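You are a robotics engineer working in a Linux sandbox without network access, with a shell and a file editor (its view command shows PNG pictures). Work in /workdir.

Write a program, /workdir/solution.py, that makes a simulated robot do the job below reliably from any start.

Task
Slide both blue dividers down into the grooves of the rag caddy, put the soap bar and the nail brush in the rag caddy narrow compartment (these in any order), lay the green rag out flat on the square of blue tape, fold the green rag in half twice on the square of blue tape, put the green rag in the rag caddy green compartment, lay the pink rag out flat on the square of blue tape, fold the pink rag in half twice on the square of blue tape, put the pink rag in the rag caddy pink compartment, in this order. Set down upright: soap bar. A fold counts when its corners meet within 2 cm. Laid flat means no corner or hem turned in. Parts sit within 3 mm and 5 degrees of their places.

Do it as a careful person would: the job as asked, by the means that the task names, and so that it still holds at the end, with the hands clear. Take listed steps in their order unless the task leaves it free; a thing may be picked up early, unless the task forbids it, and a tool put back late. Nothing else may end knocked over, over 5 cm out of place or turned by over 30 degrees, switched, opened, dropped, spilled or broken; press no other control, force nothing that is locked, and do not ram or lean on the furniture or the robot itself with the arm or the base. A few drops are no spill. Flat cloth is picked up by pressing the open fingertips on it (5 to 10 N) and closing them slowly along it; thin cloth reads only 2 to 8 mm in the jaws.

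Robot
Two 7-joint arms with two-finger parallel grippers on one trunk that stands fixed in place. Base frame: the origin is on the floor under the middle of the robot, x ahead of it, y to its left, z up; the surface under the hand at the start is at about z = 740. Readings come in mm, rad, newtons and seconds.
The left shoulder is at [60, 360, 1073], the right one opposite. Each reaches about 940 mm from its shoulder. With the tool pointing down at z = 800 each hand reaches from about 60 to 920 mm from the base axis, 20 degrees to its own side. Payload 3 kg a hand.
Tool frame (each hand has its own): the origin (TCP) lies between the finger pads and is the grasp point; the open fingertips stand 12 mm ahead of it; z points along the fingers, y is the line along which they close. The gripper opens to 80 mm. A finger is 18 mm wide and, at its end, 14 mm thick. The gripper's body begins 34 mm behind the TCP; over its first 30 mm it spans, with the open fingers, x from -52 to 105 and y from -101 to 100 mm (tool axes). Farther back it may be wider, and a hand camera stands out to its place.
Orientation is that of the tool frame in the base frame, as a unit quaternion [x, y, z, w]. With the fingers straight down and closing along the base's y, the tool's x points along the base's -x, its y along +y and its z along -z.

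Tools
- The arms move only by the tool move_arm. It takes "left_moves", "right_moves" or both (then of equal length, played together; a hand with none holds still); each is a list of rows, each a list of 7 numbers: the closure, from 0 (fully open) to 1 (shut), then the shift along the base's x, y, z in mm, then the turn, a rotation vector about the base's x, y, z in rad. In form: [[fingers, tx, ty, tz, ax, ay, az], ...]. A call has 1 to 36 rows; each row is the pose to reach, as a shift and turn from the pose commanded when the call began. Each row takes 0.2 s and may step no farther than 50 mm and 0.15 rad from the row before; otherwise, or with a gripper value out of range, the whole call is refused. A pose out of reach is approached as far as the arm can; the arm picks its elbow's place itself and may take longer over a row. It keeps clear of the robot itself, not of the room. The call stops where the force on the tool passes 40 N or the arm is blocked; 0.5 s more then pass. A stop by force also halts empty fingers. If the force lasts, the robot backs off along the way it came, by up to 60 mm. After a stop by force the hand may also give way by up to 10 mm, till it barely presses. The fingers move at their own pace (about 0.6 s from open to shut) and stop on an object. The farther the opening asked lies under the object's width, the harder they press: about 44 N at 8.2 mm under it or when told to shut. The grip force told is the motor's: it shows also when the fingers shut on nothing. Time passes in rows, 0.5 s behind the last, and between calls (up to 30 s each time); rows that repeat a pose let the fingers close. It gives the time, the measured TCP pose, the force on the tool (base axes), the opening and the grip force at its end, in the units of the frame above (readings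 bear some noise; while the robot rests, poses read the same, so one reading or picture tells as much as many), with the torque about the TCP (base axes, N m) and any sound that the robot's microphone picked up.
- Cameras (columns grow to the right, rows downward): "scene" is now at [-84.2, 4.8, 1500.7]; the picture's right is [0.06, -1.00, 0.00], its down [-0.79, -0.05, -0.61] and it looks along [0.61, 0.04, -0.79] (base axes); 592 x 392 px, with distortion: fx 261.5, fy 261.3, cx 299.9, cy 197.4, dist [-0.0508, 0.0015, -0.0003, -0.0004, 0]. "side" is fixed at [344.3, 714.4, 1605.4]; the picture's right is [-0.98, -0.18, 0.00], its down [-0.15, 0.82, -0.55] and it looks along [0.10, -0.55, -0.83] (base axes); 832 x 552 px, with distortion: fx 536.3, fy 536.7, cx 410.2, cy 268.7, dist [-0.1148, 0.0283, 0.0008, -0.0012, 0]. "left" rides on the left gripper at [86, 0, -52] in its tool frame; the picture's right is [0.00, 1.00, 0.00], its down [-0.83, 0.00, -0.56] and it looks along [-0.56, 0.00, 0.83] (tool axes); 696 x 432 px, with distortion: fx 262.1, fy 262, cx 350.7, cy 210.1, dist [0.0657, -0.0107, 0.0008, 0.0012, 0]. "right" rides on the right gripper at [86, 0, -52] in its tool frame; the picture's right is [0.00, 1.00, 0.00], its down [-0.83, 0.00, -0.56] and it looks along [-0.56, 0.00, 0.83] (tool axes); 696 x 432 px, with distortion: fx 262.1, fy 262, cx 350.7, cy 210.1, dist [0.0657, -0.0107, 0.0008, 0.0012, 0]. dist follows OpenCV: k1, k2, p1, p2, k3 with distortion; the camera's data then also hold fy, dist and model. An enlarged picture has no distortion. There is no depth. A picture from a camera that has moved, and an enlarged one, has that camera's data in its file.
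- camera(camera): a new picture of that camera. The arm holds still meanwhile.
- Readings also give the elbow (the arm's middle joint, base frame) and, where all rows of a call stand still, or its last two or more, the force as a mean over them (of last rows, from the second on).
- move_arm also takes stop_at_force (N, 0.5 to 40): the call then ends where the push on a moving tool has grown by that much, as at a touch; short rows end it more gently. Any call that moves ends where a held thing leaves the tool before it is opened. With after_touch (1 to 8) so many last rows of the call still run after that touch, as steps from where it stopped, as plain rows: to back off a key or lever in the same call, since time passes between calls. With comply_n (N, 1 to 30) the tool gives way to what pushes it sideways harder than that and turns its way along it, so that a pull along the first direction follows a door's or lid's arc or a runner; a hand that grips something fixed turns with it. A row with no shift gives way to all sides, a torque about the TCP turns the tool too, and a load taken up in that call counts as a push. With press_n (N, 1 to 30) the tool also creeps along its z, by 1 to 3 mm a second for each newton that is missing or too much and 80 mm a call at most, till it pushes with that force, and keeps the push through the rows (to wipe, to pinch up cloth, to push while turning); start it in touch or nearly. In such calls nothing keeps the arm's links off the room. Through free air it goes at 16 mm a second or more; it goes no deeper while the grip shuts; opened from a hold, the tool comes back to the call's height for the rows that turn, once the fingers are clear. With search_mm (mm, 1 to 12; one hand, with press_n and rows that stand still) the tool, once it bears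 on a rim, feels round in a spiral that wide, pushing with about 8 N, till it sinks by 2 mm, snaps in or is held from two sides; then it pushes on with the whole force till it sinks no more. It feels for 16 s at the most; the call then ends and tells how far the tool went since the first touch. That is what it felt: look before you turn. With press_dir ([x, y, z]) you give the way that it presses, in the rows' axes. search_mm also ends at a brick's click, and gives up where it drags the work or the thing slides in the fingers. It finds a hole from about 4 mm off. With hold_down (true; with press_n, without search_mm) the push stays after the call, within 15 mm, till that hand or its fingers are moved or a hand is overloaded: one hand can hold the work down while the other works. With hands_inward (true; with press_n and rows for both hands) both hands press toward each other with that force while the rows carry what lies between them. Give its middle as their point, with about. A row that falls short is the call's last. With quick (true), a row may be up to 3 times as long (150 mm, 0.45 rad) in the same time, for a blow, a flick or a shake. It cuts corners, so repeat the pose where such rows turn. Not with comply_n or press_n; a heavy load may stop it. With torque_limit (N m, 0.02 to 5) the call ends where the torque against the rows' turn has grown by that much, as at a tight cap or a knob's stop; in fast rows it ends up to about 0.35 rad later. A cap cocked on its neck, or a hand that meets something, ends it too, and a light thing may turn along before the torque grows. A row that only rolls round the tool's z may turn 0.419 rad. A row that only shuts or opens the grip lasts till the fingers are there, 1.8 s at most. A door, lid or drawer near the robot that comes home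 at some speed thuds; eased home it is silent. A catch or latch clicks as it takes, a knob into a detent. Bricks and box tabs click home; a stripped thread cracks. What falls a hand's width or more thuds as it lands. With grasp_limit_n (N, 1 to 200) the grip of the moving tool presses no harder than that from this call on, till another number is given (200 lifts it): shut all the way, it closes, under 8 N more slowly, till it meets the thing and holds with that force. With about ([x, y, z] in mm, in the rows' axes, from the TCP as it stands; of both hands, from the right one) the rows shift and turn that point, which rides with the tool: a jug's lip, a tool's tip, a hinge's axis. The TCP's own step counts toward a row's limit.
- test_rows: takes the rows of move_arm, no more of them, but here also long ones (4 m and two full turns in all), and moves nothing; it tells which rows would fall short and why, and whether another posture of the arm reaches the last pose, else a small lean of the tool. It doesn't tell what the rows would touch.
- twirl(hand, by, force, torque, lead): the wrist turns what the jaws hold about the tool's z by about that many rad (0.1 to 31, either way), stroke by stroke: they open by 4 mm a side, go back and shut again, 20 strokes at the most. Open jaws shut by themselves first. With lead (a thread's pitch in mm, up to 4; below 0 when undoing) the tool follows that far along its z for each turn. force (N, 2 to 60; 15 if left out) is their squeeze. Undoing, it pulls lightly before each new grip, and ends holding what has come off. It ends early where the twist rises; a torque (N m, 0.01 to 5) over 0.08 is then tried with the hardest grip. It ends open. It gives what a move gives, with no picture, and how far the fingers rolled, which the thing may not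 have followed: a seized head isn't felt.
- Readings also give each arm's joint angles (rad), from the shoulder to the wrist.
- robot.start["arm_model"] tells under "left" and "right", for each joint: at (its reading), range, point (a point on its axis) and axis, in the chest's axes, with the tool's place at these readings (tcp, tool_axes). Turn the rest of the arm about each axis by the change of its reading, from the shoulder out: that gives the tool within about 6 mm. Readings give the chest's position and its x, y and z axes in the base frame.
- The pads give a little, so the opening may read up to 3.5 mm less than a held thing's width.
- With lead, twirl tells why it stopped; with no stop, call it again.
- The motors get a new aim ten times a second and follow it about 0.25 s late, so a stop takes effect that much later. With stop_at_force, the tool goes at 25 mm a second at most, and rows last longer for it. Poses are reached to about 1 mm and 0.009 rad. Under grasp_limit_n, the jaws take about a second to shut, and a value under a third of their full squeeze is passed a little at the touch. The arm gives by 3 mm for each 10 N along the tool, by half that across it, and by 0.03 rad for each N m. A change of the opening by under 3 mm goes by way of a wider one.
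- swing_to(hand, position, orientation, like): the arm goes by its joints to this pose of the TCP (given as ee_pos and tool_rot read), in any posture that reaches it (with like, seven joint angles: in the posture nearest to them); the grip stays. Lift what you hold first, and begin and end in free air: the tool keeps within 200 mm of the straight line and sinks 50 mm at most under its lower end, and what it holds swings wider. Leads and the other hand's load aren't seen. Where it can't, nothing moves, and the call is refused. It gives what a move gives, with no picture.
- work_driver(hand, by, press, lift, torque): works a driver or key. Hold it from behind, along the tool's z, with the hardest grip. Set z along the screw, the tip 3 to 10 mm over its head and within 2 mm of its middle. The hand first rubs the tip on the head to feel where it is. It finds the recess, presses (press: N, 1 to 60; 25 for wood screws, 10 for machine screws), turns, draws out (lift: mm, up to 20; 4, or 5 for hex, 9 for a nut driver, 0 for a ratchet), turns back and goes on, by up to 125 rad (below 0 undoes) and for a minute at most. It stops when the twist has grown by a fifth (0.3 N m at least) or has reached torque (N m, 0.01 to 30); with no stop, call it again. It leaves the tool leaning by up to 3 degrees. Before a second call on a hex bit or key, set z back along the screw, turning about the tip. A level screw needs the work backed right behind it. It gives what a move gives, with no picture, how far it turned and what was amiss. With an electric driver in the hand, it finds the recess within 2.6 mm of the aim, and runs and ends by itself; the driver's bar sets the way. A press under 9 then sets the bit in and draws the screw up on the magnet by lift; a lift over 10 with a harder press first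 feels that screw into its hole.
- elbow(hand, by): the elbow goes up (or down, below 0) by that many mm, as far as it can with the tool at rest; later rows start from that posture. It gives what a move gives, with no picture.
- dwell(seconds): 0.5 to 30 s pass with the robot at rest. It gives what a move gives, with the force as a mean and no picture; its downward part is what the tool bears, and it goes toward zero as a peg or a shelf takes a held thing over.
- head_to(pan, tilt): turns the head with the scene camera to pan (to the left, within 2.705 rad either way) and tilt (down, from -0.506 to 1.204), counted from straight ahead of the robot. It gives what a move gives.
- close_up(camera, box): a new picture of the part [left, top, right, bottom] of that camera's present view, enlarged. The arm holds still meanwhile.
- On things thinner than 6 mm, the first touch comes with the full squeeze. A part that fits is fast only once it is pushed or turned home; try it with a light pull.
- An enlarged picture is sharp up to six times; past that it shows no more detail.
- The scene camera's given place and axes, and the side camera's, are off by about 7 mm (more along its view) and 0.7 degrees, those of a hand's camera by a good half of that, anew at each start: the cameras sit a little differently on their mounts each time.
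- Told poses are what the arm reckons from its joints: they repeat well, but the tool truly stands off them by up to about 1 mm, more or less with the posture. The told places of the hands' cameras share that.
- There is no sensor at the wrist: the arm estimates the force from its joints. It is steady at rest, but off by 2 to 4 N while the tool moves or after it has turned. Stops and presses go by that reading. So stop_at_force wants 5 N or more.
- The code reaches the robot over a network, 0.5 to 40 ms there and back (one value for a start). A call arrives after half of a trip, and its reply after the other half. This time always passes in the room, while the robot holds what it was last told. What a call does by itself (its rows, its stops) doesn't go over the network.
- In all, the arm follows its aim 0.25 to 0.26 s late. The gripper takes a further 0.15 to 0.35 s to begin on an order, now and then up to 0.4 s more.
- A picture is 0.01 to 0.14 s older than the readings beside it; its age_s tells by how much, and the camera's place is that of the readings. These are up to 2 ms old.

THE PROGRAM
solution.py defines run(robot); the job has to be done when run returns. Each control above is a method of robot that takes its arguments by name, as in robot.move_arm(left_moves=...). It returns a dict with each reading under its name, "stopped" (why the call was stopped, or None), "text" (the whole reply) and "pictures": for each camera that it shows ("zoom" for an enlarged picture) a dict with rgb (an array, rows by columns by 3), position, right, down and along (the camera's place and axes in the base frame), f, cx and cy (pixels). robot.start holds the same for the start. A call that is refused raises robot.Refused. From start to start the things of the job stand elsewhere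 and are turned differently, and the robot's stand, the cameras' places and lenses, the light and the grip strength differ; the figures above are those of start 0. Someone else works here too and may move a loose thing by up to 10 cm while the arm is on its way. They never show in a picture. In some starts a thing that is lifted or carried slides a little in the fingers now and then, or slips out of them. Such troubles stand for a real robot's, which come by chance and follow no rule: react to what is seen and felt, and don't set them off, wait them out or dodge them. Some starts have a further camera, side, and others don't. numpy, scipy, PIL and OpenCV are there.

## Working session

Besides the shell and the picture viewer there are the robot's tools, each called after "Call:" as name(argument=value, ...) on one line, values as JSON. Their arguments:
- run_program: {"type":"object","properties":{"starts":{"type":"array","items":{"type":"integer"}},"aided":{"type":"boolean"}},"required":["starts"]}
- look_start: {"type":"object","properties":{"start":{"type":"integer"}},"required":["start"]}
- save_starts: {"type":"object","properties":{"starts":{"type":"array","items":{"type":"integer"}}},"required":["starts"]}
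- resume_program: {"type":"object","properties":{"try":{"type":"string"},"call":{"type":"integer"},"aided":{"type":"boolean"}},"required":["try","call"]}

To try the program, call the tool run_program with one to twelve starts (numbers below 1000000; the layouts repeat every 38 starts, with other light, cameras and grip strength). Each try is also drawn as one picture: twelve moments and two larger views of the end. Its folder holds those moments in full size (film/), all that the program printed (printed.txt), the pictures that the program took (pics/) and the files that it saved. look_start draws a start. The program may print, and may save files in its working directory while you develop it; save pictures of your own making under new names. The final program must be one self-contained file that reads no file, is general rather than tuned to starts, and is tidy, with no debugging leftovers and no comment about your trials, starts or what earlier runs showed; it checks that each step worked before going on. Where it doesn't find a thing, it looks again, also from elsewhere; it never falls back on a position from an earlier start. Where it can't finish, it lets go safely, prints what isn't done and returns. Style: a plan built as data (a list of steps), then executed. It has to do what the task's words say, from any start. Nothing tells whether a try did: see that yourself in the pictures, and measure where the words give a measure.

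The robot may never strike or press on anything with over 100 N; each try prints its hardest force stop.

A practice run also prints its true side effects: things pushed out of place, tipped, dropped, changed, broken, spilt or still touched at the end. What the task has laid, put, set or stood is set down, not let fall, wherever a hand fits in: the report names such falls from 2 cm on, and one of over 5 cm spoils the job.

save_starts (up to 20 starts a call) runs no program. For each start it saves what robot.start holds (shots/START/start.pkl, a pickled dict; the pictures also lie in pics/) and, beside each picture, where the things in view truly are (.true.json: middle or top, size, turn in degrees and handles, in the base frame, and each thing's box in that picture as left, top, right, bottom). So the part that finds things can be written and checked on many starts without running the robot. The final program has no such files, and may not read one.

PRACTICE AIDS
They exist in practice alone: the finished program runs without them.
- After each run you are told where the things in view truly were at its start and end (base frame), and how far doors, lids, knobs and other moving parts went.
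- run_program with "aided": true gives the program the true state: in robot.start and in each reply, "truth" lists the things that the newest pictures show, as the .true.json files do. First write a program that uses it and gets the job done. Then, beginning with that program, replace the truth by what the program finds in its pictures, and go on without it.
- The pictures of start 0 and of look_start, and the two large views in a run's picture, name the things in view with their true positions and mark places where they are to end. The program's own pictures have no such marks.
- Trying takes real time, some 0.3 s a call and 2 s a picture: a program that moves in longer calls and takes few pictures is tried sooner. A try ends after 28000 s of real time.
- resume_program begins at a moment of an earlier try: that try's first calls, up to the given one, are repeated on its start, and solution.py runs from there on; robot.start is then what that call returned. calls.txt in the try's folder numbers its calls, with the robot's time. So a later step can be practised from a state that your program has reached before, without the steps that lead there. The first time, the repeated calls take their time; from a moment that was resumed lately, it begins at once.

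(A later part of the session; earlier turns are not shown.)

```bash
cd /workdir/dev; cat p6_parts.py p6_recover.py
```

```text
# ---------------------------------------------------------------- the dividers, the soap and the brush


class Hold:
    """A part in a hand; within is the part's frame as seen from the tool."""

    def __init__(self, rig, hand, part, within):
        self.rig, self.hand, self.part, self.within = rig, hand, part, within
        self.width = rig.width(hand)

    def placed(self):
        return self.rig.tool(self.hand) @ self.within

    def aim(self, goal, above=0.0, **options):
        return self.rig.aim_at(self.hand, frame((0, 0, above)) @ goal @ np.linalg.inv(self.within), **options)

    def go(self, *aims, **options):
        """Moves the hand and makes sure that it still holds the part. Returns why it stopped, or None."""
        stopped = self.rig.go(self.hand, *aims, **options)
        self.part.last_seen = self.placed()[:2, 3]
        if self.rig.width(self.hand) < self.width - 3:
            raise Dropped
        return stopped

    def lift(self, z=TABLE + 112):
        here = self.rig.place(self.hand)[2]
        self.go(height(here + 18, pace=9), height(max(z, here + 18), pace=30))

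    def release(self, room):
        rig, hand = self.rig, self.hand
        rig.go(hand, Aim(gap=min(self.width + room, 80)))
        back = rig.tool(hand)[:3, 2]
        rig.go(hand, Aim(rig.place(hand) - 45 * back, pace=20), Aim(rig.place(hand) - 95 * back), rest=1)


def seize(rig, hand, part, placed, tool, gap):
    """Brings the open hand to the tool frame and closes it on the part. Gives the hold, or None if it misses."""
    within, way = np.linalg.inv(tool) @ placed, tool[:3, 2]
    x, y, z, yaw, pitch, roll, _ = rig.aim_at(hand, frame(tool[:3, 3] - 55 * way, tool[:3, :3])).values
    rig.travel(hand, vec(x, y), z, yaw, pitch, roll, gap)
    rig.go(hand, Aim(tool[:3, 3], yaw, pitch, roll, pace=10), stop_at_force=10)
    short = (tool[:3, 3] - rig.place(hand)) @ way
    if short < 7:
        rig.go(hand, Aim(gap=0))
        say(rig, f'seize {part.name} short {short:.1f}', hand)  #D
        if abs(rig.width(hand) + 1 - 2 * np.abs(within[1, :3]) @ part.half) < 4:
            return Hold(rig, hand, part, frame((0, 0, short)) @ within)
        rig.go(hand, Aim(gap=gap))
    log('   missed', round(short, 1))  #D
    rig.go(hand, Aim((x, y, z), pace=25), height(max(z, TRAVEL)))
    return None


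def learn_caddy(job):
    """Measures the caddy from both sides, which also shows how the left camera sits."""
    rig, caddy = job.rig, job.caddy
    rig.park("right")
    for _ in range(3):
        locate(job, caddy, "left")
        views = []
        for groove, turned in ((GROOVES[0], False), (GROOVES[0], True), (MATS["pink"] + 40, True), (GROOVES[1], False)):
            xy = caddy.spot((0, groove))
            yaw = easy_yaw("left", xy, caddy.pose[2])
            if turned:
                yaw = max(yaw + vec(-math.pi, -2.4, math.pi, 2.4), key=lambda a: min(wrist_room("left", xy, a), 0.3))
            rig.go("left", Aim(at(xy, TABLE + 120), yaw, 0, 0, 80), rest=1)
            views.append(rig.look("left"))
        pose = calibrate(rig, views, caddy_model, caddy.pose, (5.0, 2.0))
        if pose is not None:
            caddy.pose = pose
            dbg_pose('learnt', caddy.name, pose)  #D
            return
    raise Trouble("the caddy cannot be measured")


def take_part(job, part):
    """Takes a part from its place on the board or, if it is not there, from wherever it lies."""
    rig, board = job.rig, job.board
    for _ in range(2 if part in board.load else 0):
        locate(job, board, "left")
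        if not reaches("left", board.spot(part.stand), NEAREST - 20, STRETCHED):
            fetch_board(job)
        placed = part.standing(board.pose, part.stand)
        part.last_seen = placed[:2, 3]
        dbg_box('on board', part.name, placed)  #D
        hold = seize(rig, "left", part, placed, placed @ frame(part.grip, DOWN), part.gap)
        if hold:
            del board.load[part]
            dbg_drop(job, hold)  #D
            return hold
    board.load.pop(part, None)
    return recover(job, part)


def look_past(job, hold):
    """Looks past the held part at the caddy, and follows the caddy if it has been moved. Returns the view."""
    rig = job.rig
    view = rig.look("left")
    if not recheck(job, job.caddy, view):
        own = np.linalg.inv(frame_of(job.caddy.pose)) @ hold.placed()
        survey(job, job.caddy)
        for above in (60, 0):
            hold.go(hold.aim(frame_of(job.caddy.pose) @ own, above), rest=1)
        view = rig.look("left")
        recheck(job, job.caddy, view)
    return view


def see_in_jaws(hold, view):
    """Measures how a divider now sits in the jaws."""
    tool, model = hold.rig.tool("left"), box_model(DIVIDER - (0, 0.15, 0.5), "blue")
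    fits = [fit_model([view], model, tool @ frame((0, 0, 0), turn([0, tilt, 0])) @ hold.within, IN_JAWS, (12, 5, 2, 1))
            for tilt in (0, -0.2, 0.2)]
    fit = max(fits, key=lambda fit: fit.support * (fit.doubt < 12))
    if fit.doubt < 12:
        hold.within = np.linalg.inv(tool) @ fit.frame
    dbg_box(f'in jaws doubt {fit.doubt:.2f} {[round(f.support) for f in fits]} {hold.within[:3, 3]} {np.degrees(rotvec_of(DOWN @ hold.within[:3, :3]))}', 'divider', fit.frame)  #D


def thread_divider(hold, goal):
    """Dips one end into its groove and swings the other one in, each with a sweep across the rim to find it."""
    corner = DIVIDER * (-1, 0, -1)

    def aim(along, across, depth, tilt, twist, rows):
        pivot = frame(corner + (along, across, RIM - FLOOR - depth), turn([0, -tilt, twist]))
        return hold.aim(goal @ pivot @ frame(-corner), rows=rows)

    for _ in range(2):
        hold.go(aim(0.5, 0, -2.5, 0.06, 0, 2), rest=1)
    hold.go(aim(0.5, 0, 4, 0.06, 0, 3), aim(0.5, 1.8, 4, 0.06, 0, 2), aim(0.5, -1.8, 4, 0.06, 0, 4),
            aim(0.5, 0, 4, 0.06, 0, 2), aim(-1.8, 0, 6, 0.06, 0, 3), aim(-1.8, 0, 7, 0.016, 0, 4),
            aim(-1.8, 0, 7, 0.016, 0.02, 3), aim(-1.8, 0, 7, 0.016, -0.02, 6), aim(-1.3, 0, 7, 0.008, 0, 3))


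def insert_divider(job, hold, groove):
    """Lowers the held divider into its grooves. False if it keeps bearing on the rim."""
    rig, part = job.rig, hold.part
    hold.lift()
    for _ in range(4):
        for above in (72, 46):
            hold.go(hold.aim(part.standing(job.caddy.pose, (0, groove)) @ frame((6, 0, 0)), above, pace=40), rest=1)
            see_in_jaws(hold, look_past(job, hold))
        goal = part.standing(job.caddy.pose, (0, groove))
        thread_divider(hold, goal)
        here = rig.place("left")[2]
        if not hold.go(height(here - 8, pace=1.5), stop_at_force=7):
            hold.go(height(here - RIM + FLOOR + 5, pace=4), stop_at_force=12)
        say(rig, f'inserted short {hold.placed()[2, 3] - goal[2, 3]:.1f}', 'left')  #D
        if hold.placed()[2, 3] - goal[2, 3] < 8:
            return True
        hold.go(height(here + 35, pace=8))
    return False


def divider_misfit(job, part, groove):
    """How far the divider's higher end stands above its seat; None if it is not in the grooves."""
    rig, caddy = job.rig, job.caddy

    def top_edges(eye):
        marks = box_marks(part.half, eye, 3.0)
        return [(marks[marks[:, 0, 2] > part.half[2] - 1], step_from("blue"))]

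    for _ in range(3):
        aside = caddy.spot((0, groove - 70))
        rig.travel("left", aside, TABLE + 135, easy_yaw("left", aside, caddy.pose[2]), gap=80)
        view = rig.look("left")
        if recheck(job, caddy, view):
            fit = fit_model([view], top_edges, part.standing(caddy.pose, (0, groove)), (2, 4), (14, 4, 2))
            dbg_box(f'seated doubt {fit.doubt:.2f}', part.name, fit.frame)  #D
            misfit = carried(fit.frame, DIVIDER * [[-1, 0, -1], [1, 0, -1]])[:, 2].max() - TABLE - FLOOR
            return misfit if fit.doubt < 3 and misfit < 28 else None
        locate(job, caddy, "left")
    return None


def press_divider(job, groove):
    rig = job.rig
    for x in (0, -50, 50):
        xy = job.caddy.spot((x, groove))
        rig.travel("left", xy, TABLE + 95, easy_yaw("left", xy, job.caddy.pose[2] + QUARTER), gap=0)
        rig.go("left", height(TOUCH + FLOOR + 2 * DIVIDER[2] - 3, pace=4), stop_at_force=12)
        rig.go("left", height(TABLE + 95))


def seat_divider(job, hold, groove):
    """Slides the held divider down to its seat. False if it does not get there."""
    if not insert_divider(job, hold, groove):
        return False
    hold.release(20)
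    for _ in range(3):
        misfit = divider_misfit(job, hold.part, groove)
        log('misfit', misfit)  #D
        if misfit is None:
            break
        if misfit < 1.8:
            job.caddy.add(hold.part, (0, groove))
            return True
        press_divider(job, groove)
    return False


def lower_into_narrow(job, hold, x):
    """Stands the held part in the narrow compartment and lets go. False if it keeps bearing on the rim."""
    hold.lift()
    for miss in (0, 0, 5, -5):
        hold.go(hold.aim(hold.part.standing(job.caddy.pose, (x, NARROW), QUARTER), 62, pace=40), rest=1)
        look_past(job, hold)
        goal = hold.part.standing(job.caddy.pose, (x, NARROW + miss), QUARTER)
        hold.go(hold.aim(goal, 58))
        hold.go(hold.aim(goal, -1.0, pace=4), stop_at_force=7)
        say(job.rig, f'set short {hold.placed()[2, 3] - goal[2, 3]:.1f}', 'left')  #D
        if hold.placed()[2, 3] - goal[2, 3] < 14:
            hold.release(6)
            return True
    return False


def stand_brush(job, hold, x):
    """Sets the brush in the narrow compartment and pushes it to the end, which leaves room for the soap."""
    if not lower_into_narrow(job, hold, x):
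        return False
    rig, caddy = job.rig, job.caddy
    behind, rest = BRUSH[1] + 14, 2 - CADDY_INNER[0] + BRUSH[1]
    start, end = caddy.spot((x + behind + 12, NARROW)), caddy.spot((rest + behind, NARROW))
    rig.travel("left", start, TABLE + 75, easy_yaw("left", start, caddy.pose[2] + QUARTER), gap=0)
    if not rig.go("left", height(TABLE + 32, pace=10), stop_at_force=8):
        rig.go("left", Aim(at(end, TABLE + 32), pace=4), stop_at_force=8)
        rig.go("left", Aim(at((rig.place("left")[:2] * 3 + start) / 4, TABLE + 34)))
    rig.go("left", height(TABLE + 75, pace=20), height(TABLE + 125), rest=1)
    caddy.add(hold.part, (rest, NARROW), crosswise=True)
    return True


def print_on(view, placed):
    """The share of dark print on the soap's top face, if the view shows that face as yellow."""
    if unit(view.place - placed[:3, 3]) @ placed[:3, 2] < 0.35:
        return 0.0
    face = carried(placed, lattice(np.arange(-7, 7.1, 0.7), np.arange(-19, 19.1, 0.7), SOAP[2:]))
    tint = view.tint(view.sample(view.project(face)[None]))
    if has_colour(tint, "yellow").mean() < 0.6:
        return 0.0
    return float(np.mean(tint[..., 2] < np.percentile(tint[..., 2], 90) - 0.2))


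def stand_soap(job, hold, x):
    """Sets the soap in the narrow compartment. False unless it then stands there with its label up."""
    if not lower_into_narrow(job, hold, x):
        return False
    rig, caddy = job.rig, job.caddy
    xy = caddy.spot((x, NARROW))
    yaw = easy_yaw("left", xy, caddy.pose[2] + QUARTER)
    rig.travel("left", xy + 70 * heading(yaw), TABLE + 120, yaw, 0.2, gap=80)
    view = rig.look("left")
    shares = [print_on(view, hold.part.standing(caddy.pose, (x, NARROW + dy), QUARTER)) for dy in (-5, 0, 5)]
    log('label', np.round(shares, 2).tolist(), _G['truth'].get('soap bar')); keep([view], 'label')  #D
    if max(shares) < 0.12:
        return False
    caddy.add(hold.part, (x, NARROW), crosswise=True)
    return True


def install(job, part, place_it, where):
    """Takes a part and places it, again and again if it slips or does not go in."""
    for _ in range(6):
        try:
            if place_it(job, take_part(job, part), where):
                return
        except Dropped:
            log('DROPPED', part.name)  #D
        empty_hands(job)
    raise Trouble(f"the {part.name} is not in its place")


# ---------------------------------------------------------------- a part that has slipped or is out of its place

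Solid = collections.namedtuple("Solid", "frame half colour")
Grip = collections.namedtuple("Grip", "tool gap pitch")


def solids(job):
    """All that is known to be on the table, as boxes."""
    caddy, board, square = frame_of(job.caddy.pose), frame_of(job.board.pose), frame_of(job.square)
    boxes = [(caddy, (0, 0, 0), (*CADDY_OUTER, FLOOR - 3), None), (board, (0, 0, 0), (*PLATE[:2], FLOOR - 3), "dark"),
             (caddy, (0, GROOVES[0], 0), (83, 7, FLOOR - 3), "bristly"), (caddy, (0, 170, 0), (83, 27, FLOOR - 3), "bristly")]
    for side in (-1, 1):
        boxes += [(caddy, (86.5 * side, 0, RIM / 2), (3.5, 200, RIM / 2), "bristly"),
                  (caddy, (0, 196.5 * side, RIM / 2), (90, 3.5, RIM / 2), "bristly"),
                  (square, (166 * side, 0, -3), (9, 190, 0.1), "blue"), (square, (0, 166 * side, -3), (190, 9, 0.1), "blue")]
        boxes += [(board, (x, y * side, POST_TOP / 2), (10, 3.5, POST_TOP / 2), "dark") for x in POSTS for y in (15, 29.5)]
    for placed, thing in ((caddy, job.caddy), (board, job.board)):
        boxes += [(placed, centre, half, part.colour) for part, (half, centre) in thing.load.items()]
    return [Solid(placed @ frame(centre), vec(*half), colour) for placed, centre, half, colour in boxes]


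def evidence(job, part, view):
    """A half-size picture: 1 where the part's colour shows unexplained, 0 where the part may be hidden, else below 0."""
    tint = view.tint(cv2.GaussianBlur(view.rgb, (0, 0), 0.9)[::2, ::2])
    rays = view.rays(np.moveaxis(np.indices(tint.shape[:2])[::-1] * 2.0, 0, -1))
    alike, hiding, dark = np.zeros((3, *tint.shape[:2]), bool)
    for solid in solids(job):
        eye = carried(np.linalg.inv(solid.frame), view.place)
        covers = np.isfinite(meets_box(eye, rays @ solid.frame[:3, :3], solid.half + 4))
        alike |= covers & (solid.colour == part.colour)
        hiding |= covers & (solid.half[2] > FLOOR)
        dark |= covers & (solid.colour == "dark")
    shown = has_colour(tint, part.colour)
    if part.half is BRUSH and dark.any():
        shown &= ~dark | (tint[..., 2] > np.percentile(tint[dark, 2], 30) + 0.4)
    return cv2.GaussianBlur(np.where(shown, 1.0 * ~alike, -0.6 * ~hiding), (0, 0), 1.2)


def evidence_at(view, picture, points):
    pixels = view.project(points)
    cells = np.clip(np.rint(pixels / 2).astype(int), 0, np.array(picture.shape[::-1]) - 1)
    return picture[cells[..., 1], cells[..., 0]] * view.inside(pixels)


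def likeliest_spot(sights, centre, span):
    """Where most of the part's colour shows, with a slight bias toward the centre."""
    steps = np.arange(-span, span + 1, 4.0)
    points = lattice(centre[0] + steps, centre[1] + steps, (TABLE + 15,))
    shown = sum(evidence_at(view, picture, points).clip(0) for view, picture in sights)
    shown = ndimage.gaussian_filter(shown.reshape(len(steps), -1), 5).ravel()
    return points[np.argmax(shown / (1 + np.linalg.norm(points[:, :2] - centre, axis=1) / 300))]


def fit_outline(sights, half, spot, chance):
    """The frame near the spot at which a box covers most evidence, and the mean evidence within its outlines."""
    steps = [h * ((2 * np.arange(n) + 1) / n - 1) for h, n in zip(half, np.clip(np.rint(half / 4), 1, 14).astype(int))]
    faces = [(k, side, lattice(*steps[:k], (side * half[k],), *steps[k + 1:])) for k in range(3) for side in (-1, 1)]
    own = np.concatenate([points for _, _, points in faces])
    areas = np.concatenate([np.tile(side * np.eye(3)[k] * 4 * half.prod() / half[k] / len(points), (len(points), 1))
                            for k, side, points in faces])

    def covered(centres, axes):
        points, normals = centres[:, None] + own @ axes.transpose(0, 2, 1), areas @ axes.transpose(0, 2, 1)
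        total, area = -300 * len(sights) * np.maximum(TABLE - points[..., 2].min(axis=1), 0), 0
        for view, picture in sights:
            ways = view.place - points
            weights = np.maximum(np.sum(normals * ways, axis=2), 0) / np.linalg.norm(ways, axis=2)
            total, area = total + np.sum(weights * evidence_at(view, picture, points), axis=1), area + weights.sum(axis=1)
        return total, total / area

    best = (-np.inf, 0.0, None)
    for lying, yaw in itertools.product((0, 1, 2), np.arange(0, math.pi, math.pi / 5)):
        centre, axes = at(spot, TABLE + 3 + half[lying]), turn([0, 0, yaw]) @ np.roll(np.eye(3), lying - 2, axis=1)
        for scatter in np.geomspace(14, 0.5, 22):
            tries = chance.normal(size=(40, 6)) * (chance.random((40, 6)) < 0.5) * scatter
            tries[0] = 0
            centres, turned = centre + tries[:, :3], axes @ turn(tries[:, 3:] / (np.sum(half) - half + 5))
            totals, means = covered(centres, turned)
            k = np.argmax(totals)
            centre, axes = centres[k], turned[k]
        best = max(best, (totals[k], means[k], frame(centre, axes)), key=lambda found: found[0])
    return best[2], best[1]


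def find_part(job, part):
    """Looks for a part round where it was last and then all over the table. Gives its frame, or None."""
    rig = job.rig
    survey(job, job.caddy, job.board)
    wide = rig.overview(*job.bench())
    spots = [part.last_seen] + [likeliest_spot([(wide, evidence(job, part, wide))], part.last_seen, span) for span in (180, 420)]
    while spots:
        xy = within_reach("left", spots.pop(0))
        views = []
        for yaw in middle_yaw("left", xy) + vec(2.2, 0.75, -0.75, -2.2):
            rig.travel("left", xy - 15 * heading(yaw), TABLE + 145, yaw, gap=80)
            views.append(rig.look("left"))
        sights = [(view, evidence(job, part, view)) for view in views]
        placed, strength = fit_outline(sights, part.half, likeliest_spot(sights, xy, 130), job.chance)
        dbg_found(part, placed, strength, sights)  #D
        if strength > 0.3 and (norm(within_reach("left", placed[:2, 3]) - xy) < 70 or not spots):
            part.last_seen = placed[:2, 3]
            sides = sorted((placed, placed @ frame((0, 0, 0), DOWN)), key=lambda side: side[2, 2])
            if part.half is not SOAP:
                return sides[1]
            shares = [np.sort([print_on(view, side) for view in views])[-1] for side in sides]
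            log('   print', np.round(shares, 2).tolist())  #D
            return sides[int(shares[1] > max(shares[0], 0.12))]
        if strength > 0.3:
            spots[0] = placed[:2, 3]
    return None


def hand_points(gap):
    """Points on a gripper's fingers and on the front of its body, in the tool frame."""
    finger = lattice((-9, -3, 3, 9), (0, 0.35, 0.7, 1), (12, 6, 0, -8, -16, -26))
    finger[:, 1] = gap / 2 + finger[:, 1] * (14 + (TIP - finger[:, 2]) / 5)
    body = lattice(np.linspace(-36, 36, 7), np.linspace(-100, 100, 17), (-34,))
    return np.r_[finger, finger * (1, -1, 1), body, lattice(np.linspace(45, 105, 5), (-15, 0, 15), (-36,))]


def room_round(points, boxes):
    gaps = [(np.abs(carried(np.linalg.inv(box.frame), points)) - box.half).max(axis=1).min() for box in boxes]
    return min(points[:, 2].min() - TABLE + 3, *gaps)


def best_grip(job, hand, part, placed, ways, alongs, pitches=(0.0,), suits=lambda tool, pitch: True):
    """The roomiest grip, or None. A way is the own axis along which the jaws close and that along which they come.

    The hand leans by one of the pitches and is set off toward its camera by one of the alongs, the earlier the better."""
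    boxes, grips = solids(job), []
    for (closing, coming), flip, along, pitch in itertools.product(ways, (-1, 1), alongs, pitches):
        y, z = flip * placed[:3, closing], -math.copysign(1, placed[2, coming]) * placed[:3, coming]
        square = np.column_stack([np.cross(y, z), y, z])
        axes = square @ turn([0, pitch, 0])
        yaw, leaning, roll = angles_of(axes)
        if z[2] > -0.62 or abs(along) > part.half[3 - closing - coming] - 8 or not -0.8 < leaning < 0.95:
            continue
        reach = TIP * math.cos(pitch) + 9 * abs(math.sin(pitch))
        for depth, spare in itertools.product((min(2 * part.half[coming] - 0.5, 24), 14), (22, 10)):
            tool = frame(placed[:3, 3] + square @ (along, 0, depth - reach - part.half[coming]), axes)
            xy, gap = tool[:2, 3], min(2 * part.half[closing] + spare, 80)
            if (wrist_room(hand, xy, easy_yaw(hand, xy, yaw, 2 * math.pi)) > 0.35 and suits(tool, pitch)
                    and reaches(hand, xy - 200 * axes[:2, 2], 300, STRETCHED)):
                room = room_round(carried(tool, hand_points(gap)), boxes)
                merit = (min(room, 2.5) + spare / 10 + depth / 10 - 4 * abs(roll) - abs(leaning) - 0.4 * alongs.index(along)
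                         - 0.1 * abs(wrap(yaw - middle_yaw(hand, xy))))
                if room > 0.8:
                    grips.append((merit, Grip(tool, gap, pitch)))
    return max(grips, key=lambda grip: grip[0])[1] if grips else None


def open_spot(job):
    """A pose on the bare table at which both hands can get at a part."""
    others = [job.caddy.footprint(), job.board.footprint(), *job.rags.values()]

    def merit(pose):
        room = min(clearance(to_world(pose, rectangle(125, 110)), other) for other in others)
        strain = sum(max(abs(reach_of(hand, pose) - best) - 80, 0) for hand, best in zip(HANDS, (560, 600)))
        return min(room, 30) - 0.4 * strain

    spots = lattice(np.arange(job.square[0] - 80, 720, 20), np.arange(-240, 260, 20))
    return max((np.r_[xy, bearing(xy - SHOULDER["left"]) - QUARTER] for xy in spots), key=merit)


def set_aside(job, hand, pitch=0.0):
    """Lowers what the hand holds to the bare table, with the hand at the pitch, and lets go. Gives the place."""
    rig, spot = job.rig, open_spot(job)
    rig.go(hand, height(rig.place(hand)[2] + 18, pace=9))
    rig.travel(hand, spot, TABLE + 110, easy_yaw(hand, spot, spot[2]), pitch, pace=35)
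    rig.go(hand, height(TOUCH, pace=5), stop_at_force=6)
    rig.go(hand, Aim(gap=min(rig.width(hand) + 22, 80)))
    rig.go(hand, Aim(rig.place(hand) - 70 * rig.tool(hand)[:3, 2], pace=20), height(TRAVEL, pitch=0))
    return spot[:2]


def empty_hands(job):
    """Sets down any part that a hand still holds."""
    rig = job.rig
    for hand in HANDS:
        if rig.gap[hand] < 1 and rig.width(hand) > 3:
            if rig.gap[OTHER[hand]] < 1:
                rig.go(OTHER[hand], Aim(gap=80))
            rig.park(OTHER[hand])
            spot = set_aside(job, hand)
            for part in job.dividers + [job.soap, job.brush]:
                part.last_seen = spot
    rig.move({hand: [Aim(gap=30), height(max(rig.place(hand)[2], TRAVEL), pace=25)] for hand in HANDS})


def hand_across(job, taken):
    """The right hand tilts a divider that it holds flat by its end, and the left one takes it by its edge."""
    rig, part = job.rig, taken.part
    taken.lift(TABLE + 170)
    taken.go(Aim((610, 0, TABLE + 230), math.pi, -0.45, 0, pace=30), Aim(roll=-0.9), rest=2)
    sides = [taken.placed() @ frame((0, 0, 0), np.diag([x, x * z, z])) for x in (-1, 1) for z in (-1, 1)]
    placed = max(sides, key=lambda side: side[0, 0] + side[2, 2])
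    hold = seize(rig, "left", part, placed, placed @ frame((-32, 0, 10), DOWN), 50)
    if hold is None:
        raise Dropped
    taken.release(24)
    rig.park("right")
    hold.go(Aim(pitch=0, roll=0))
    return hold


def nudge(job, placed):
    """Drags a part that no grip fits round toward where there is more room."""
    rig, xy = job.rig, placed[:2, 3]
    goals = [job.caddy.spot((0, y)) for y in MATS.values()]
    if not in_box(to_own(job.caddy.pose, xy), *CADDY_INNER):
        goals = [open_spot(job)[:2]]
    way = unit(min(goals, key=lambda goal: norm(goal - xy)) - xy)
    rig.travel("left", xy, TABLE + 100, easy_yaw("left", xy, bearing(way)), gap=0)
    rig.go("left", height(TOUCH, pace=5), stop_at_force=6)
    rig.go("left", Aim(at(xy + 35 * way, rig.place("left")[2] - 1.5), pace=5), stop_at_force=15)
    rig.go("left", height(TRAVEL, pace=25))


def feel_in_narrow(job, part):
    """Tries for a part in the narrow compartment, where wood hides it from the cameras."""
    x = np.clip(to_own(job.caddy.pose, part.last_seen)[0], -28, 28)
    for spot in sorted(np.arange(-28, 29, 7), key=lambda other: abs(other - x))[:5]:
        placed = part.standing(job.caddy.pose, (spot, NARROW), QUARTER)
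        hold = seize(job.rig, "left", part, placed, placed @ frame(part.grip, DOWN), part.gap)
        if hold:
            return hold
    raise Trouble(f"the {part.name} is not in sight")


def recover(job, part):
    """Finds a part wherever it lies and turns it till the left hand holds it upright."""
    rig, flat = job.rig, part.half is DIVIDER
    every_way = list(itertools.permutations(range(3), 2))
    for attempt in range(9):
        placed = find_part(job, part)
        if placed is None:
            if flat or job.brush in job.caddy.load:
                raise Trouble(f"the {part.name} is not in sight")
            return feel_in_narrow(job, part)
        hand, upright = "left", placed[2, 2] > (0.72 if flat else 0.9)
        if upright:
            grip = best_grip(job, hand, part, placed, [(1, 2)], (16, 0, 32, -16, 45) if flat else (0,))
        elif flat:
            hand = "right"
            grip = best_grip(job, hand, part, placed, [(2, 1)], (68,), (-0.45,))
        else:
            hinge = unit(np.cross(placed[:3, 2], (0, 0, 1))) if placed[2, 2] > -0.8 else placed[:3, 1]
            grip = best_grip(job, hand, part, placed, every_way[:4], (0,), (-0.45, 0.85),
                             lambda tool, pitch: tool[:3, 1] @ hinge * np.sign(pitch) < -0.8)
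        plain = grip is None or attempt % 3 == 2
        if plain:
            hand = "left"
            grip = best_grip(job, hand, part, placed, [way for way in every_way if part.half[way[0]] < 35],
                             (0, 8, -8, 30, -30, 60, -60), (0.0, 0.35, -0.35))
        log('RECOVER', part.name, hand, 'upright', upright, 'plain', plain, grip and (np.round(angles_of(grip.tool[:3, :3]), 2).tolist(), grip.gap))  #D
        rig.park(OTHER[hand])
        hold = grip and seize(rig, hand, part, placed, grip.tool, grip.gap)
        if hold is None:
            if plain:
                nudge(job, placed)
        elif plain or not (upright or flat):
            hold.lift()
            part.last_seen = set_aside(job, hand, grip.pitch if plain else 0.4 - grip.pitch)
        elif upright:
            if hold.within[0, 0] > 0:
                hold.within = hold.within @ frame((0, 0, 0), turn([0, 0, math.pi]))
            return hold
        else:
            return hand_across(job, hold)
    raise Trouble(f"the {part.name} cannot be taken up again")
```

```bash
cd /workdir/dev; cat p7_a_see.py p7_b_hang.py
```

```text
# ---------------------------------------------------------------- a rag on the table

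RAG = 266.0


class Outline:
    """A rag seen from above: its edge as points 2 mm apart, counterclockwise, and the places that it covers."""

    def __init__(self, top, mask):
        self.top = top  #D
        contour = max(cv2.findContours(mask.astype(np.uint8), cv2.RETR_EXTERNAL, cv2.CHAIN_APPROX_NONE)[0], key=len)
        edge = top.world(ndimage.gaussian_filter1d(contour[:, 0, ::-1].astype(float), 1.0, axis=0, mode="wrap"))
        if cv2.contourArea(edge.astype(np.float32), True) < 0:
            edge = edge[::-1]
        edge = np.r_[edge, edge[:1]]
        walked = np.r_[0, np.cumsum(np.linalg.norm(np.diff(edge, axis=0), axis=1))]
        self.edge = np.stack([np.interp(np.arange(0, walked[-1], 2.0), walked, edge[:, k]) for k in (0, 1)], -1)
        self.body = top.grid[mask]
        self.area = len(self.body) * top.step ** 2
        self.centre = self.body.mean(axis=0)
        self.hull = cv2.convexHull(self.edge.astype(np.float32))[:, 0].astype(float)

    def stretch(self, first, last):
        return self.edge.take(np.arange(first, last + 1), axis=0, mode="wrap")

    def bends(self, arm):
        """How far the edge turns to the left at each point, between the points arm mm before and after it."""
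        ahead = np.roll(self.edge, -int(arm / 2), axis=0) - self.edge
        behind = self.edge - np.roll(self.edge, int(arm / 2), axis=0)
        return wrap(np.arctan2(ahead[:, 1], ahead[:, 0]) - np.arctan2(behind[:, 1], behind[:, 0]))

    def tips(self, least):
        bends = self.bends(20)
        return np.nonzero((bends > least) & (bends >= ndimage.maximum_filter1d(bends, 21, mode="wrap")))[0]

    def clean_corners(self):
        """The rag's own corners where they lie open: square, with straight sides and not cut short."""
        corners = []
        for index in self.tips(1.0):
            sides = [self.stretch(index - 19, index - 5), self.stretch(index + 5, index + 19)]
            ways = [unit(side[-5:].mean(axis=0) - side[:5].mean(axis=0)) for side in sides]
            bend = wrap(bearing(ways[1]) - bearing(ways[0]))
            if abs(bend - QUARTER) > 0.4:
                continue
            normals = np.array([left_of(way) for way in ways])
            point = np.linalg.solve(normals, [side.mean(axis=0) @ n for side, n in zip(sides, normals)])
            waviness = max(np.ptp(side @ n) for side, n in zip(sides, normals))
            cut = np.linalg.norm(self.stretch(index - 5, index + 5) - point, axis=1).min()
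            if waviness < 5 and cut < 6:
                corners.append((index, point))
        return corners

    def clean_hems(self):
        """Pairs of clean corners with a whole hem between them; the rag lies to the left of the way from the first."""
        hems = []
        for (i, a), (j, b) in itertools.permutations(self.clean_corners(), 2):
            between = self.stretch(i, j + len(self.edge) * (j < i))
            if abs(norm(b - a) - RAG + 6) < 16 and np.abs((between - a) @ left_of(unit(b - a))).max() < 22:
                hems.append((a, b))
        return hems

    def extent(self, way):
        along = self.body @ way
        return np.percentile(along, 0.1), np.percentile(along, 99.9)


def rag_mask(job, top, colour):
    """The largest patch of the colour outside the caddy, together with the stains on it."""
    mask = top.mask(colour) & ~in_box(to_own(job.caddy.pose, top.grid), *np.add(CADDY_OUTER, 4))
    labels, count = ndimage.label(ndimage.binary_opening(mask))
    if not count:
        return mask & False
    mask = labels == 1 + np.argmax(np.bincount(labels.ravel())[1:])
    on_tape = np.abs(np.abs(to_own(job.square, top.grid)).max(axis=-1) - (TAPE_OUTER + TAPE_INNER) / 2) < 14
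    stained = (np.linalg.norm(top.tint[..., :2], axis=-1) > 0.22) & ~on_tape & ~top.mask("green") & ~top.mask("pink")
    stained &= ndimage.distance_transform_edt(~mask) * top.step < 14
    labels, _ = ndimage.label(ndimage.binary_closing(mask | ndimage.binary_opening(stained, iterations=2), iterations=2))
    return ndimage.binary_fill_holes(labels == np.bincount(labels[mask]).argmax())


def see_rag(job, colour):
    """The outline of a rag that lies on the table, from the scene camera."""
    rig = job.rig
    rig.park()
    low, high = job.bench()
    for pan in (None, None, -0.3, 0.35, 0.06):
        if pan is not None:
            rig.call("head_to", pan=pan, tilt=0.9)
            rig.look("scene")
        if colour not in job.rags:
            survey(job, job.caddy)
            top = TopView(rig.overview(low + (60, 0), high - (60, 150)), low - 30, high, TABLE + 10, 3.0)
            body = top.grid[rag_mask(job, top, colour)]
            if len(body) < 400:
                continue
            job.rags[colour] = body
        near = job.rags.pop(colour)
        corners = near.min(axis=0) - 45, near.max(axis=0) + 45
        top = TopView(rig.overview(*corners), *corners, TABLE + 1.5, 1.0)
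        mask = rag_mask(job, top, colour)
        if mask.sum() > 4000 and not (mask[[1, -2]].any() or mask[:, [1, -2]].any()):
            outline = Outline(top, mask)
            job.rags[colour] = outline.hull
            return outline
    raise Trouble(f"the {colour} rag is not in sight")


def pinch(rig, grips, gap, pitch=0.0, depth=0.0):
    """Presses the open fingertips on the cloth and closes them along it; grips gives each hand's place and yaw."""
    touch = TABLE + TIP * math.cos(pitch) + 9 * abs(math.sin(pitch)) - depth
    hover(rig, grips, touch + 16, gap, pitch)
    for deeper in (0.0, 1.5):
        rig.move({h: [Aim(at(xy, touch - deeper), yaw, pitch, 0, pace=6)] for h, (xy, yaw) in grips.items()}, rest=1)
        say(rig, 'pressed', *grips)  #D
        rig.move({h: [Aim(gap=0)] for h in grips})
        say(rig, 'pinched', *grips)  #D
        grips = {h: grip for h, grip in grips.items() if not holds_cloth(rig, h)}
        if not grips:
            return
        rig.move({h: [height(touch + 12, pace=12), Aim(gap=gap)] for h in grips})
    raise Dropped


def hover(rig, grips, z, gap, pitch=0.0):
    """Brings the hands down over their places, each from its own side."""
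    paths = {}
    for hand, (xy, yaw) in grips.items():
        aside = vec(0, SIGN[hand] * 90) - 50 * heading(yaw) if pitch else vec(0, 0)
        paths[hand] = [Aim(at(eased(hand, xy + aside), TABLE + 190), yaw, pitch, 0, gap),
                       Aim(at(eased(hand, xy, 295), TABLE + 75)), Aim(at(xy, z), pace=30)]
    rig.move(paths, rest=1)


def holds_cloth(rig, hand):
    return rig.gap[hand] < 1 and rig.width(hand) > 0.9


def carry(rig, paths, rest=0):
    """Moves hands that hold cloth."""
    holders = [hand for hand in paths if rig.gap[hand] < 1]
    if rig.move(paths, rest=rest) or not all(holds_cloth(rig, hand) for hand in holders):
        raise Dropped


def open_hands(rig, hands, gap):
    rig.move({h: [Aim(gap=gap)] for h in hands})
    rig.move({h: [height(rig.place(h)[2] + 30, pace=15)] for h in hands})


def set_down_cloth(job):
    """Lays down whatever cloth the hands still hold, and opens them."""
    rig = job.rig
    holders = [hand for hand in HANDS if holds_cloth(rig, hand)]
    if len(holders) == 1 and rig.place(holders[0])[2] > TABLE + 60:
        hand = holders[0]
        rig.go(OTHER[hand], Aim(gap=60))
        rig.park(OTHER[hand])
        x, y = job.station()
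        rig.go(hand, Aim((x + 200, y, TABLE + 330), facing(hand), 0, 0), Aim((x + 20, y, TABLE + 35), pace=30))
    elif holders:
        rig.move({h: [Aim((None, None, min(rig.place(h)[2], TABLE + 60)), pitch=0, roll=0, pace=30)] for h in holders})
    open_hands(rig, HANDS, 40)
    rig.park()


# ---------------------------------------------------------------- a hanging rag

HANG_Z = TABLE + 560
DIAGONAL = RAG * math.sqrt(2)


def hang_spot(holder):
    return vec(520, SIGN[holder] * 45, HANG_Z)


def watching(holder, level):
    """The free hand's aim at which its camera looks at the hanging rag from the given height."""
    free = OTHER[holder]
    return Aim(at(hang_spot(holder)[:2] + (0, SIGN[free] * 250), level + 61), facing(free), -1.2, 0, 80)


class Profile:
    """The hanging rag as the free hand sees it, drawn on an upright plane through the holding hand."""

    def __init__(self, rig, holder, colour):
        view = rig.look(OTHER[holder])
        state = rig.state(holder)
        self.pose, self.eye = state[[0, 1, 3]], view.place
        self.across = left_of(unit(state[:2] - view.place[:2]))
        self.offsets, self.levels = np.arange(-170, 170, 1.0), state[2] + np.arange(-390, -90, 1.0)
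        plane = np.dstack([np.broadcast_to(self.point(self.offsets), (len(self.levels), len(self.offsets), 2)),
                           np.broadcast_to(self.levels[:, None], (len(self.levels), len(self.offsets)))])
        self.rgb = view.sample(view.project(plane))
        tint = view.tint(cv2.GaussianBlur(self.rgb, (0, 0), 0.8))
        labels, _ = ndimage.label(ndimage.binary_closing(has_colour(tint, colour), iterations=2))
        under_hand = labels[-45:, 110:-110]
        if np.count_nonzero(under_hand) < 300:
            raise Dropped
        self.mask = labels == np.bincount(under_hand[under_hand > 0]).argmax()
        rows, columns = np.nonzero(self.mask)
        self.tip = at(self.point(self.offsets[columns[rows < rows[0] + 3]].mean()), self.levels[rows[0]])
        self.truth = _G['truth'].get(colour + ' rag')  #D

    def point(self, offsets):
        return self.pose[:2] + np.multiply.outer(offsets, self.across)

    def flatten(self, own):
        """Where places in the holding hand's frame show on the plane, as offset and height."""
        ways = to_world(self.pose, own) - self.eye
        ahead = unit(self.pose[:2] - self.eye[:2])
        shown = self.eye + ways * (norm(self.pose[:2] - self.eye[:2]) / (ways[..., :2] @ ahead))[..., None]
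        return np.stack([(shown[..., :2] - self.pose[:2]) @ self.across, shown[..., 2]], -1)

    def tip_miss(self, own):
        return vec((self.tip[:2] - self.pose[:2]) @ self.across, self.tip[2]) - self.flatten(own)


def scan(rig, holder, colour):
    """Turns the hanging rag before the free hand's camera. Gives its profiles and its lowest tip's own place."""
    free = OTHER[holder]
    rig.go(free, watching(holder, HANG_Z - 320), rest=1)
    level = Profile(rig, holder, colour).tip[2] + 35
    yaw = rig.state(holder)[3]
    step = math.copysign(0.52, middle_yaw(holder, hang_spot(holder)) - yaw)
    profiles = []
    for k in range(6):
        carry(rig, {holder: [Aim(hang_spot(holder), yaw + k * step, rows=8, gentle=True)],
                    free: [watching(holder, level)]}, rest=2)
        profiles.append(Profile(rig, holder, colour))
    fit = optimize.least_squares(lambda own: np.concatenate([p.tip_miss(own) for p in profiles]),
                                 vec(0, 0, level - 35), loss="soft_l1", f_scale=3.0)
    dbg_scan(profiles, fit, colour)  #D
    return profiles, fit.x


def section(profiles, tip, above):
    """The places that the rag's level cut, so far above its tip, covers in all profiles."""
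    steps = np.arange(-90, 90.1, 1.5)
    cells = np.array([tip + (x, y, above) for x in steps for y in steps])
    outside = np.zeros(len(cells))
    for profile in profiles:
        miss = np.clip(profile.tip_miss(tip), -12, 12)
        shown = profile.flatten(cells) + miss
        row = np.clip(int(profile.flatten(tip + (0, 0, above))[1] + miss[1] - profile.levels[0]), 0, len(profile.levels) - 1)
        runs, _ = ndimage.label(profile.mask[row])
        if runs.any():
            nearest = np.argmin(np.where(runs > 0, np.abs(profile.offsets - profile.flatten(tip)[0] - miss[0]), np.inf))
            run = profile.offsets[runs == runs[nearest]]
            outside = np.maximum(outside, np.maximum(run[0] - shown[:, 0], shown[:, 0] - run[-1]))
    return cells[outside <= outside.min() + 1.5, :2]


def hems_of(cut):
    """The two ends of a cut through the hanging corner, each with the way in which the cloth runs out there."""
    hull = cv2.convexHull(cut.astype(np.float32))[:, 0].astype(float)
    a, b = max(itertools.product(hull, hull), key=lambda pair: norm(pair[0] - pair[1]))
    bulge = (hull - a) @ left_of(unit(b - a))
    spine = (a + b) / 2 + left_of(unit(b - a)) * (bulge.max() + bulge.min())
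    return [(end, unit(end - spine)) for end in (a, b)]


def take_hanging(rig, holder, colour, tip, bites, gap, pitch):
    """The free hand takes the rag at one of the bites, each an own place and the own way from which to come."""
    free, spot = OTHER[holder], hang_spot(holder)
    now = rig.state(holder)[3]
    choices = [(easy_yaw(holder, spot, SIGN[free] * QUARTER - bearing(way), 2 * math.pi), own) for own, way in bites]
    yaw, own = max(choices, key=lambda c: 30 * min(wrist_room(holder, spot, c[0]), 0.4) - abs(c[0] - now))
    yaw += np.sign(now - yaw) * max(0.25 - wrist_room(holder, spot, yaw), 0)
    carry(rig, {holder: [Aim(spot, yaw, rows=12, gentle=True)]}, rest=6)
    profile = Profile(rig, holder, colour)
    miss = np.clip(profile.tip_miss(tip), -10, 10)
    goal = to_world(profile.pose, own) + at(miss[0] * profile.across, miss[1])
    back = attitude(facing(free), pitch, 0)[:, 2]
    rig.go(free, Aim(goal - 85 * back, facing(free), pitch, 0, gap), rest=1)
    rig.go(free, Aim(goal, pace=15), rest=1)
    before = rig.look(free)  #D
    rig.go(free, Aim(gap=0))
    dbg_took(rig, free, colour, before, profile, goal, miss)  #D
    if holds_cloth(rig, free):
        return True
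    rig.go(free, Aim(gap=gap))
    rig.go(free, Aim(goal - 120 * back, pace=25))
    return False


def hand_over(rig, holder):
    """Both hands hold the rag; the lower one rises to be the holder, while the other brings its end down and lets go."""
    taker = OTHER[holder]
    length = norm(rig.place(holder) - rig.place(taker))
    top, side = hang_spot(taker), vec(0, SIGN[taker], 0)
    middle = vec(top[0], 0, HANG_Z - length / 2)
    half = min(max(0.4 * length, 85), length / 2 - 8)
    carry(rig, {holder: [Aim(middle - 0.7 * half * side + (0, 0, 0.7 * half), facing(holder), -0.3, 0, pace=30),
                         Aim(middle - half * side, pitch=-0.7, pace=30),
                         Aim(top - 35 * side - (0, 0, length - 25), pitch=-1.5, pace=30)],
                taker: [Aim(middle + 0.7 * half * side - (0, 0, 0.7 * half), pitch=-1.2, pace=30),
                        Aim(middle + half * side, pitch=-0.7, pace=30), Aim(top, pitch=0, pace=30)]})
    rig.go(holder, Aim(gap=80))
    rig.go(holder, Aim(rig.place(holder) - 60 * side - (0, 0, 30), pace=20), watching(taker, HANG_Z - 320))
    rig.call("dwell", seconds=5)
    return taker


def pick_up(job, outline, attempt):
    """Takes the rag near one of its tips and lets it hang. Returns the hand that holds it."""
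    rig = job.rig
    low, high = job.bench()
    others = [p for p in job.rags.values() if p is not outline.hull] + [job.caddy.footprint(), job.board.footprint()]
    choices = []
    for index, hand in itertools.product(range(0, len(outline.edge), 4), HANDS):
        tip = outline.edge[index]
        inward = unit(outline.body[np.linalg.norm(outline.body - tip, axis=1) < 45].mean(axis=0) - tip)
        xy = tip + (22 + 12 * (attempt % 3)) * inward
        yaw = easy_yaw(hand, xy, bearing(inward))
        fingers = to_world(np.r_[xy, yaw], rectangle(14, 45))
        room = min([xy[1] - low[1] - 110, high[0] - xy[0] - 80] + [clearance(fingers, other) for other in others])
        strain = max(NEAREST - reach_of(hand, xy), reach_of(hand, xy) - FARTHEST, 0)
        merit = norm(tip - outline.centre) + 30 * outline.bends(20)[index] + 3 * min(room, 5) - 3 * strain
        choices.append((merit - 0.05 * reach_of(hand, xy), hand, xy, yaw))
    _, hand, xy, yaw = max(choices, key=lambda choice: choice[0])
    dbg_top(outline.top, 'pick ' + hand, [outline.edge], [xy])  #D
    pinch(rig, {hand: (xy, yaw)}, 50)
    spot = hang_spot(hand)
    carry(rig, {hand: [Aim(at(eased(hand, xy, 295), TABLE + 75), pace=25), Aim(at(eased(hand, xy), TABLE + 240))]})
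    carry(rig, {hand: [Aim(spot, middle_yaw(hand, spot) + math.copysign(1.3, yaw - middle_yaw(hand, spot)), gentle=True)]},
          rest=10)
    return hand


def spread_and_lay(job, holder):
    """Draws the rag out level between the hands and lays it down away from the robot."""
    rig = job.rig
    taker = OTHER[holder]
    half = norm(rig.place(holder) - rig.place(taker)) / 2
    middle, side = vec(500, job.station()[1] + 10, HANG_Z - 190), vec(0, SIGN[taker], 0)
    slant = 0.66 * half * (side - (0, 0, 1))
    carry(rig, {holder: [Aim(middle - slant, pace=30), Aim(middle - (half - 2) * side, pace=30)],
                taker: [Aim(middle + slant, pitch=-0.9, pace=30), Aim(middle + (half - 2) * side, pitch=0, pace=30)]},
          rest=4)
    dbg_side(rig, middle)  #D
    lay(rig, 700, 1, 225, TABLE + 24)
    open_hands(rig, HANDS, 36)


def open_in_air(job, outline, colour, attempt):
    """Hangs the rag by a corner, takes a hem near the opposite one and lays it with two clean corners showing."""
    rig = job.rig
    holder, changes = pick_up(job, outline, attempt), 0
    for _ in range(6):
        profiles, tip = scan(rig, holder, colour)
        if HANG_Z - tip[2] > DIAGONAL - 42 - 15 * changes:
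            ends = hems_of(section(profiles, tip, 56))
            bites = [(at(end - 14 * way, tip[2] + 56), way) for end, way in ends]
            if take_hanging(rig, holder, colour, tip, bites, 44, -1.57):
                spread_and_lay(job, holder)
                return
        else:
            cut = section(profiles, tip, 17)
            way = unit(np.subtract(*[end for end, _ in hems_of(section(profiles, tip, 30))]))
            bites = [(at(cut.mean(axis=0), tip[2] + 17), side * way) for side in (-1, 1)]
            if take_hanging(rig, holder, colour, tip, bites, 64, -1.85):
                holder, changes = hand_over(rig, holder), changes + 1
    raise Dropped
```

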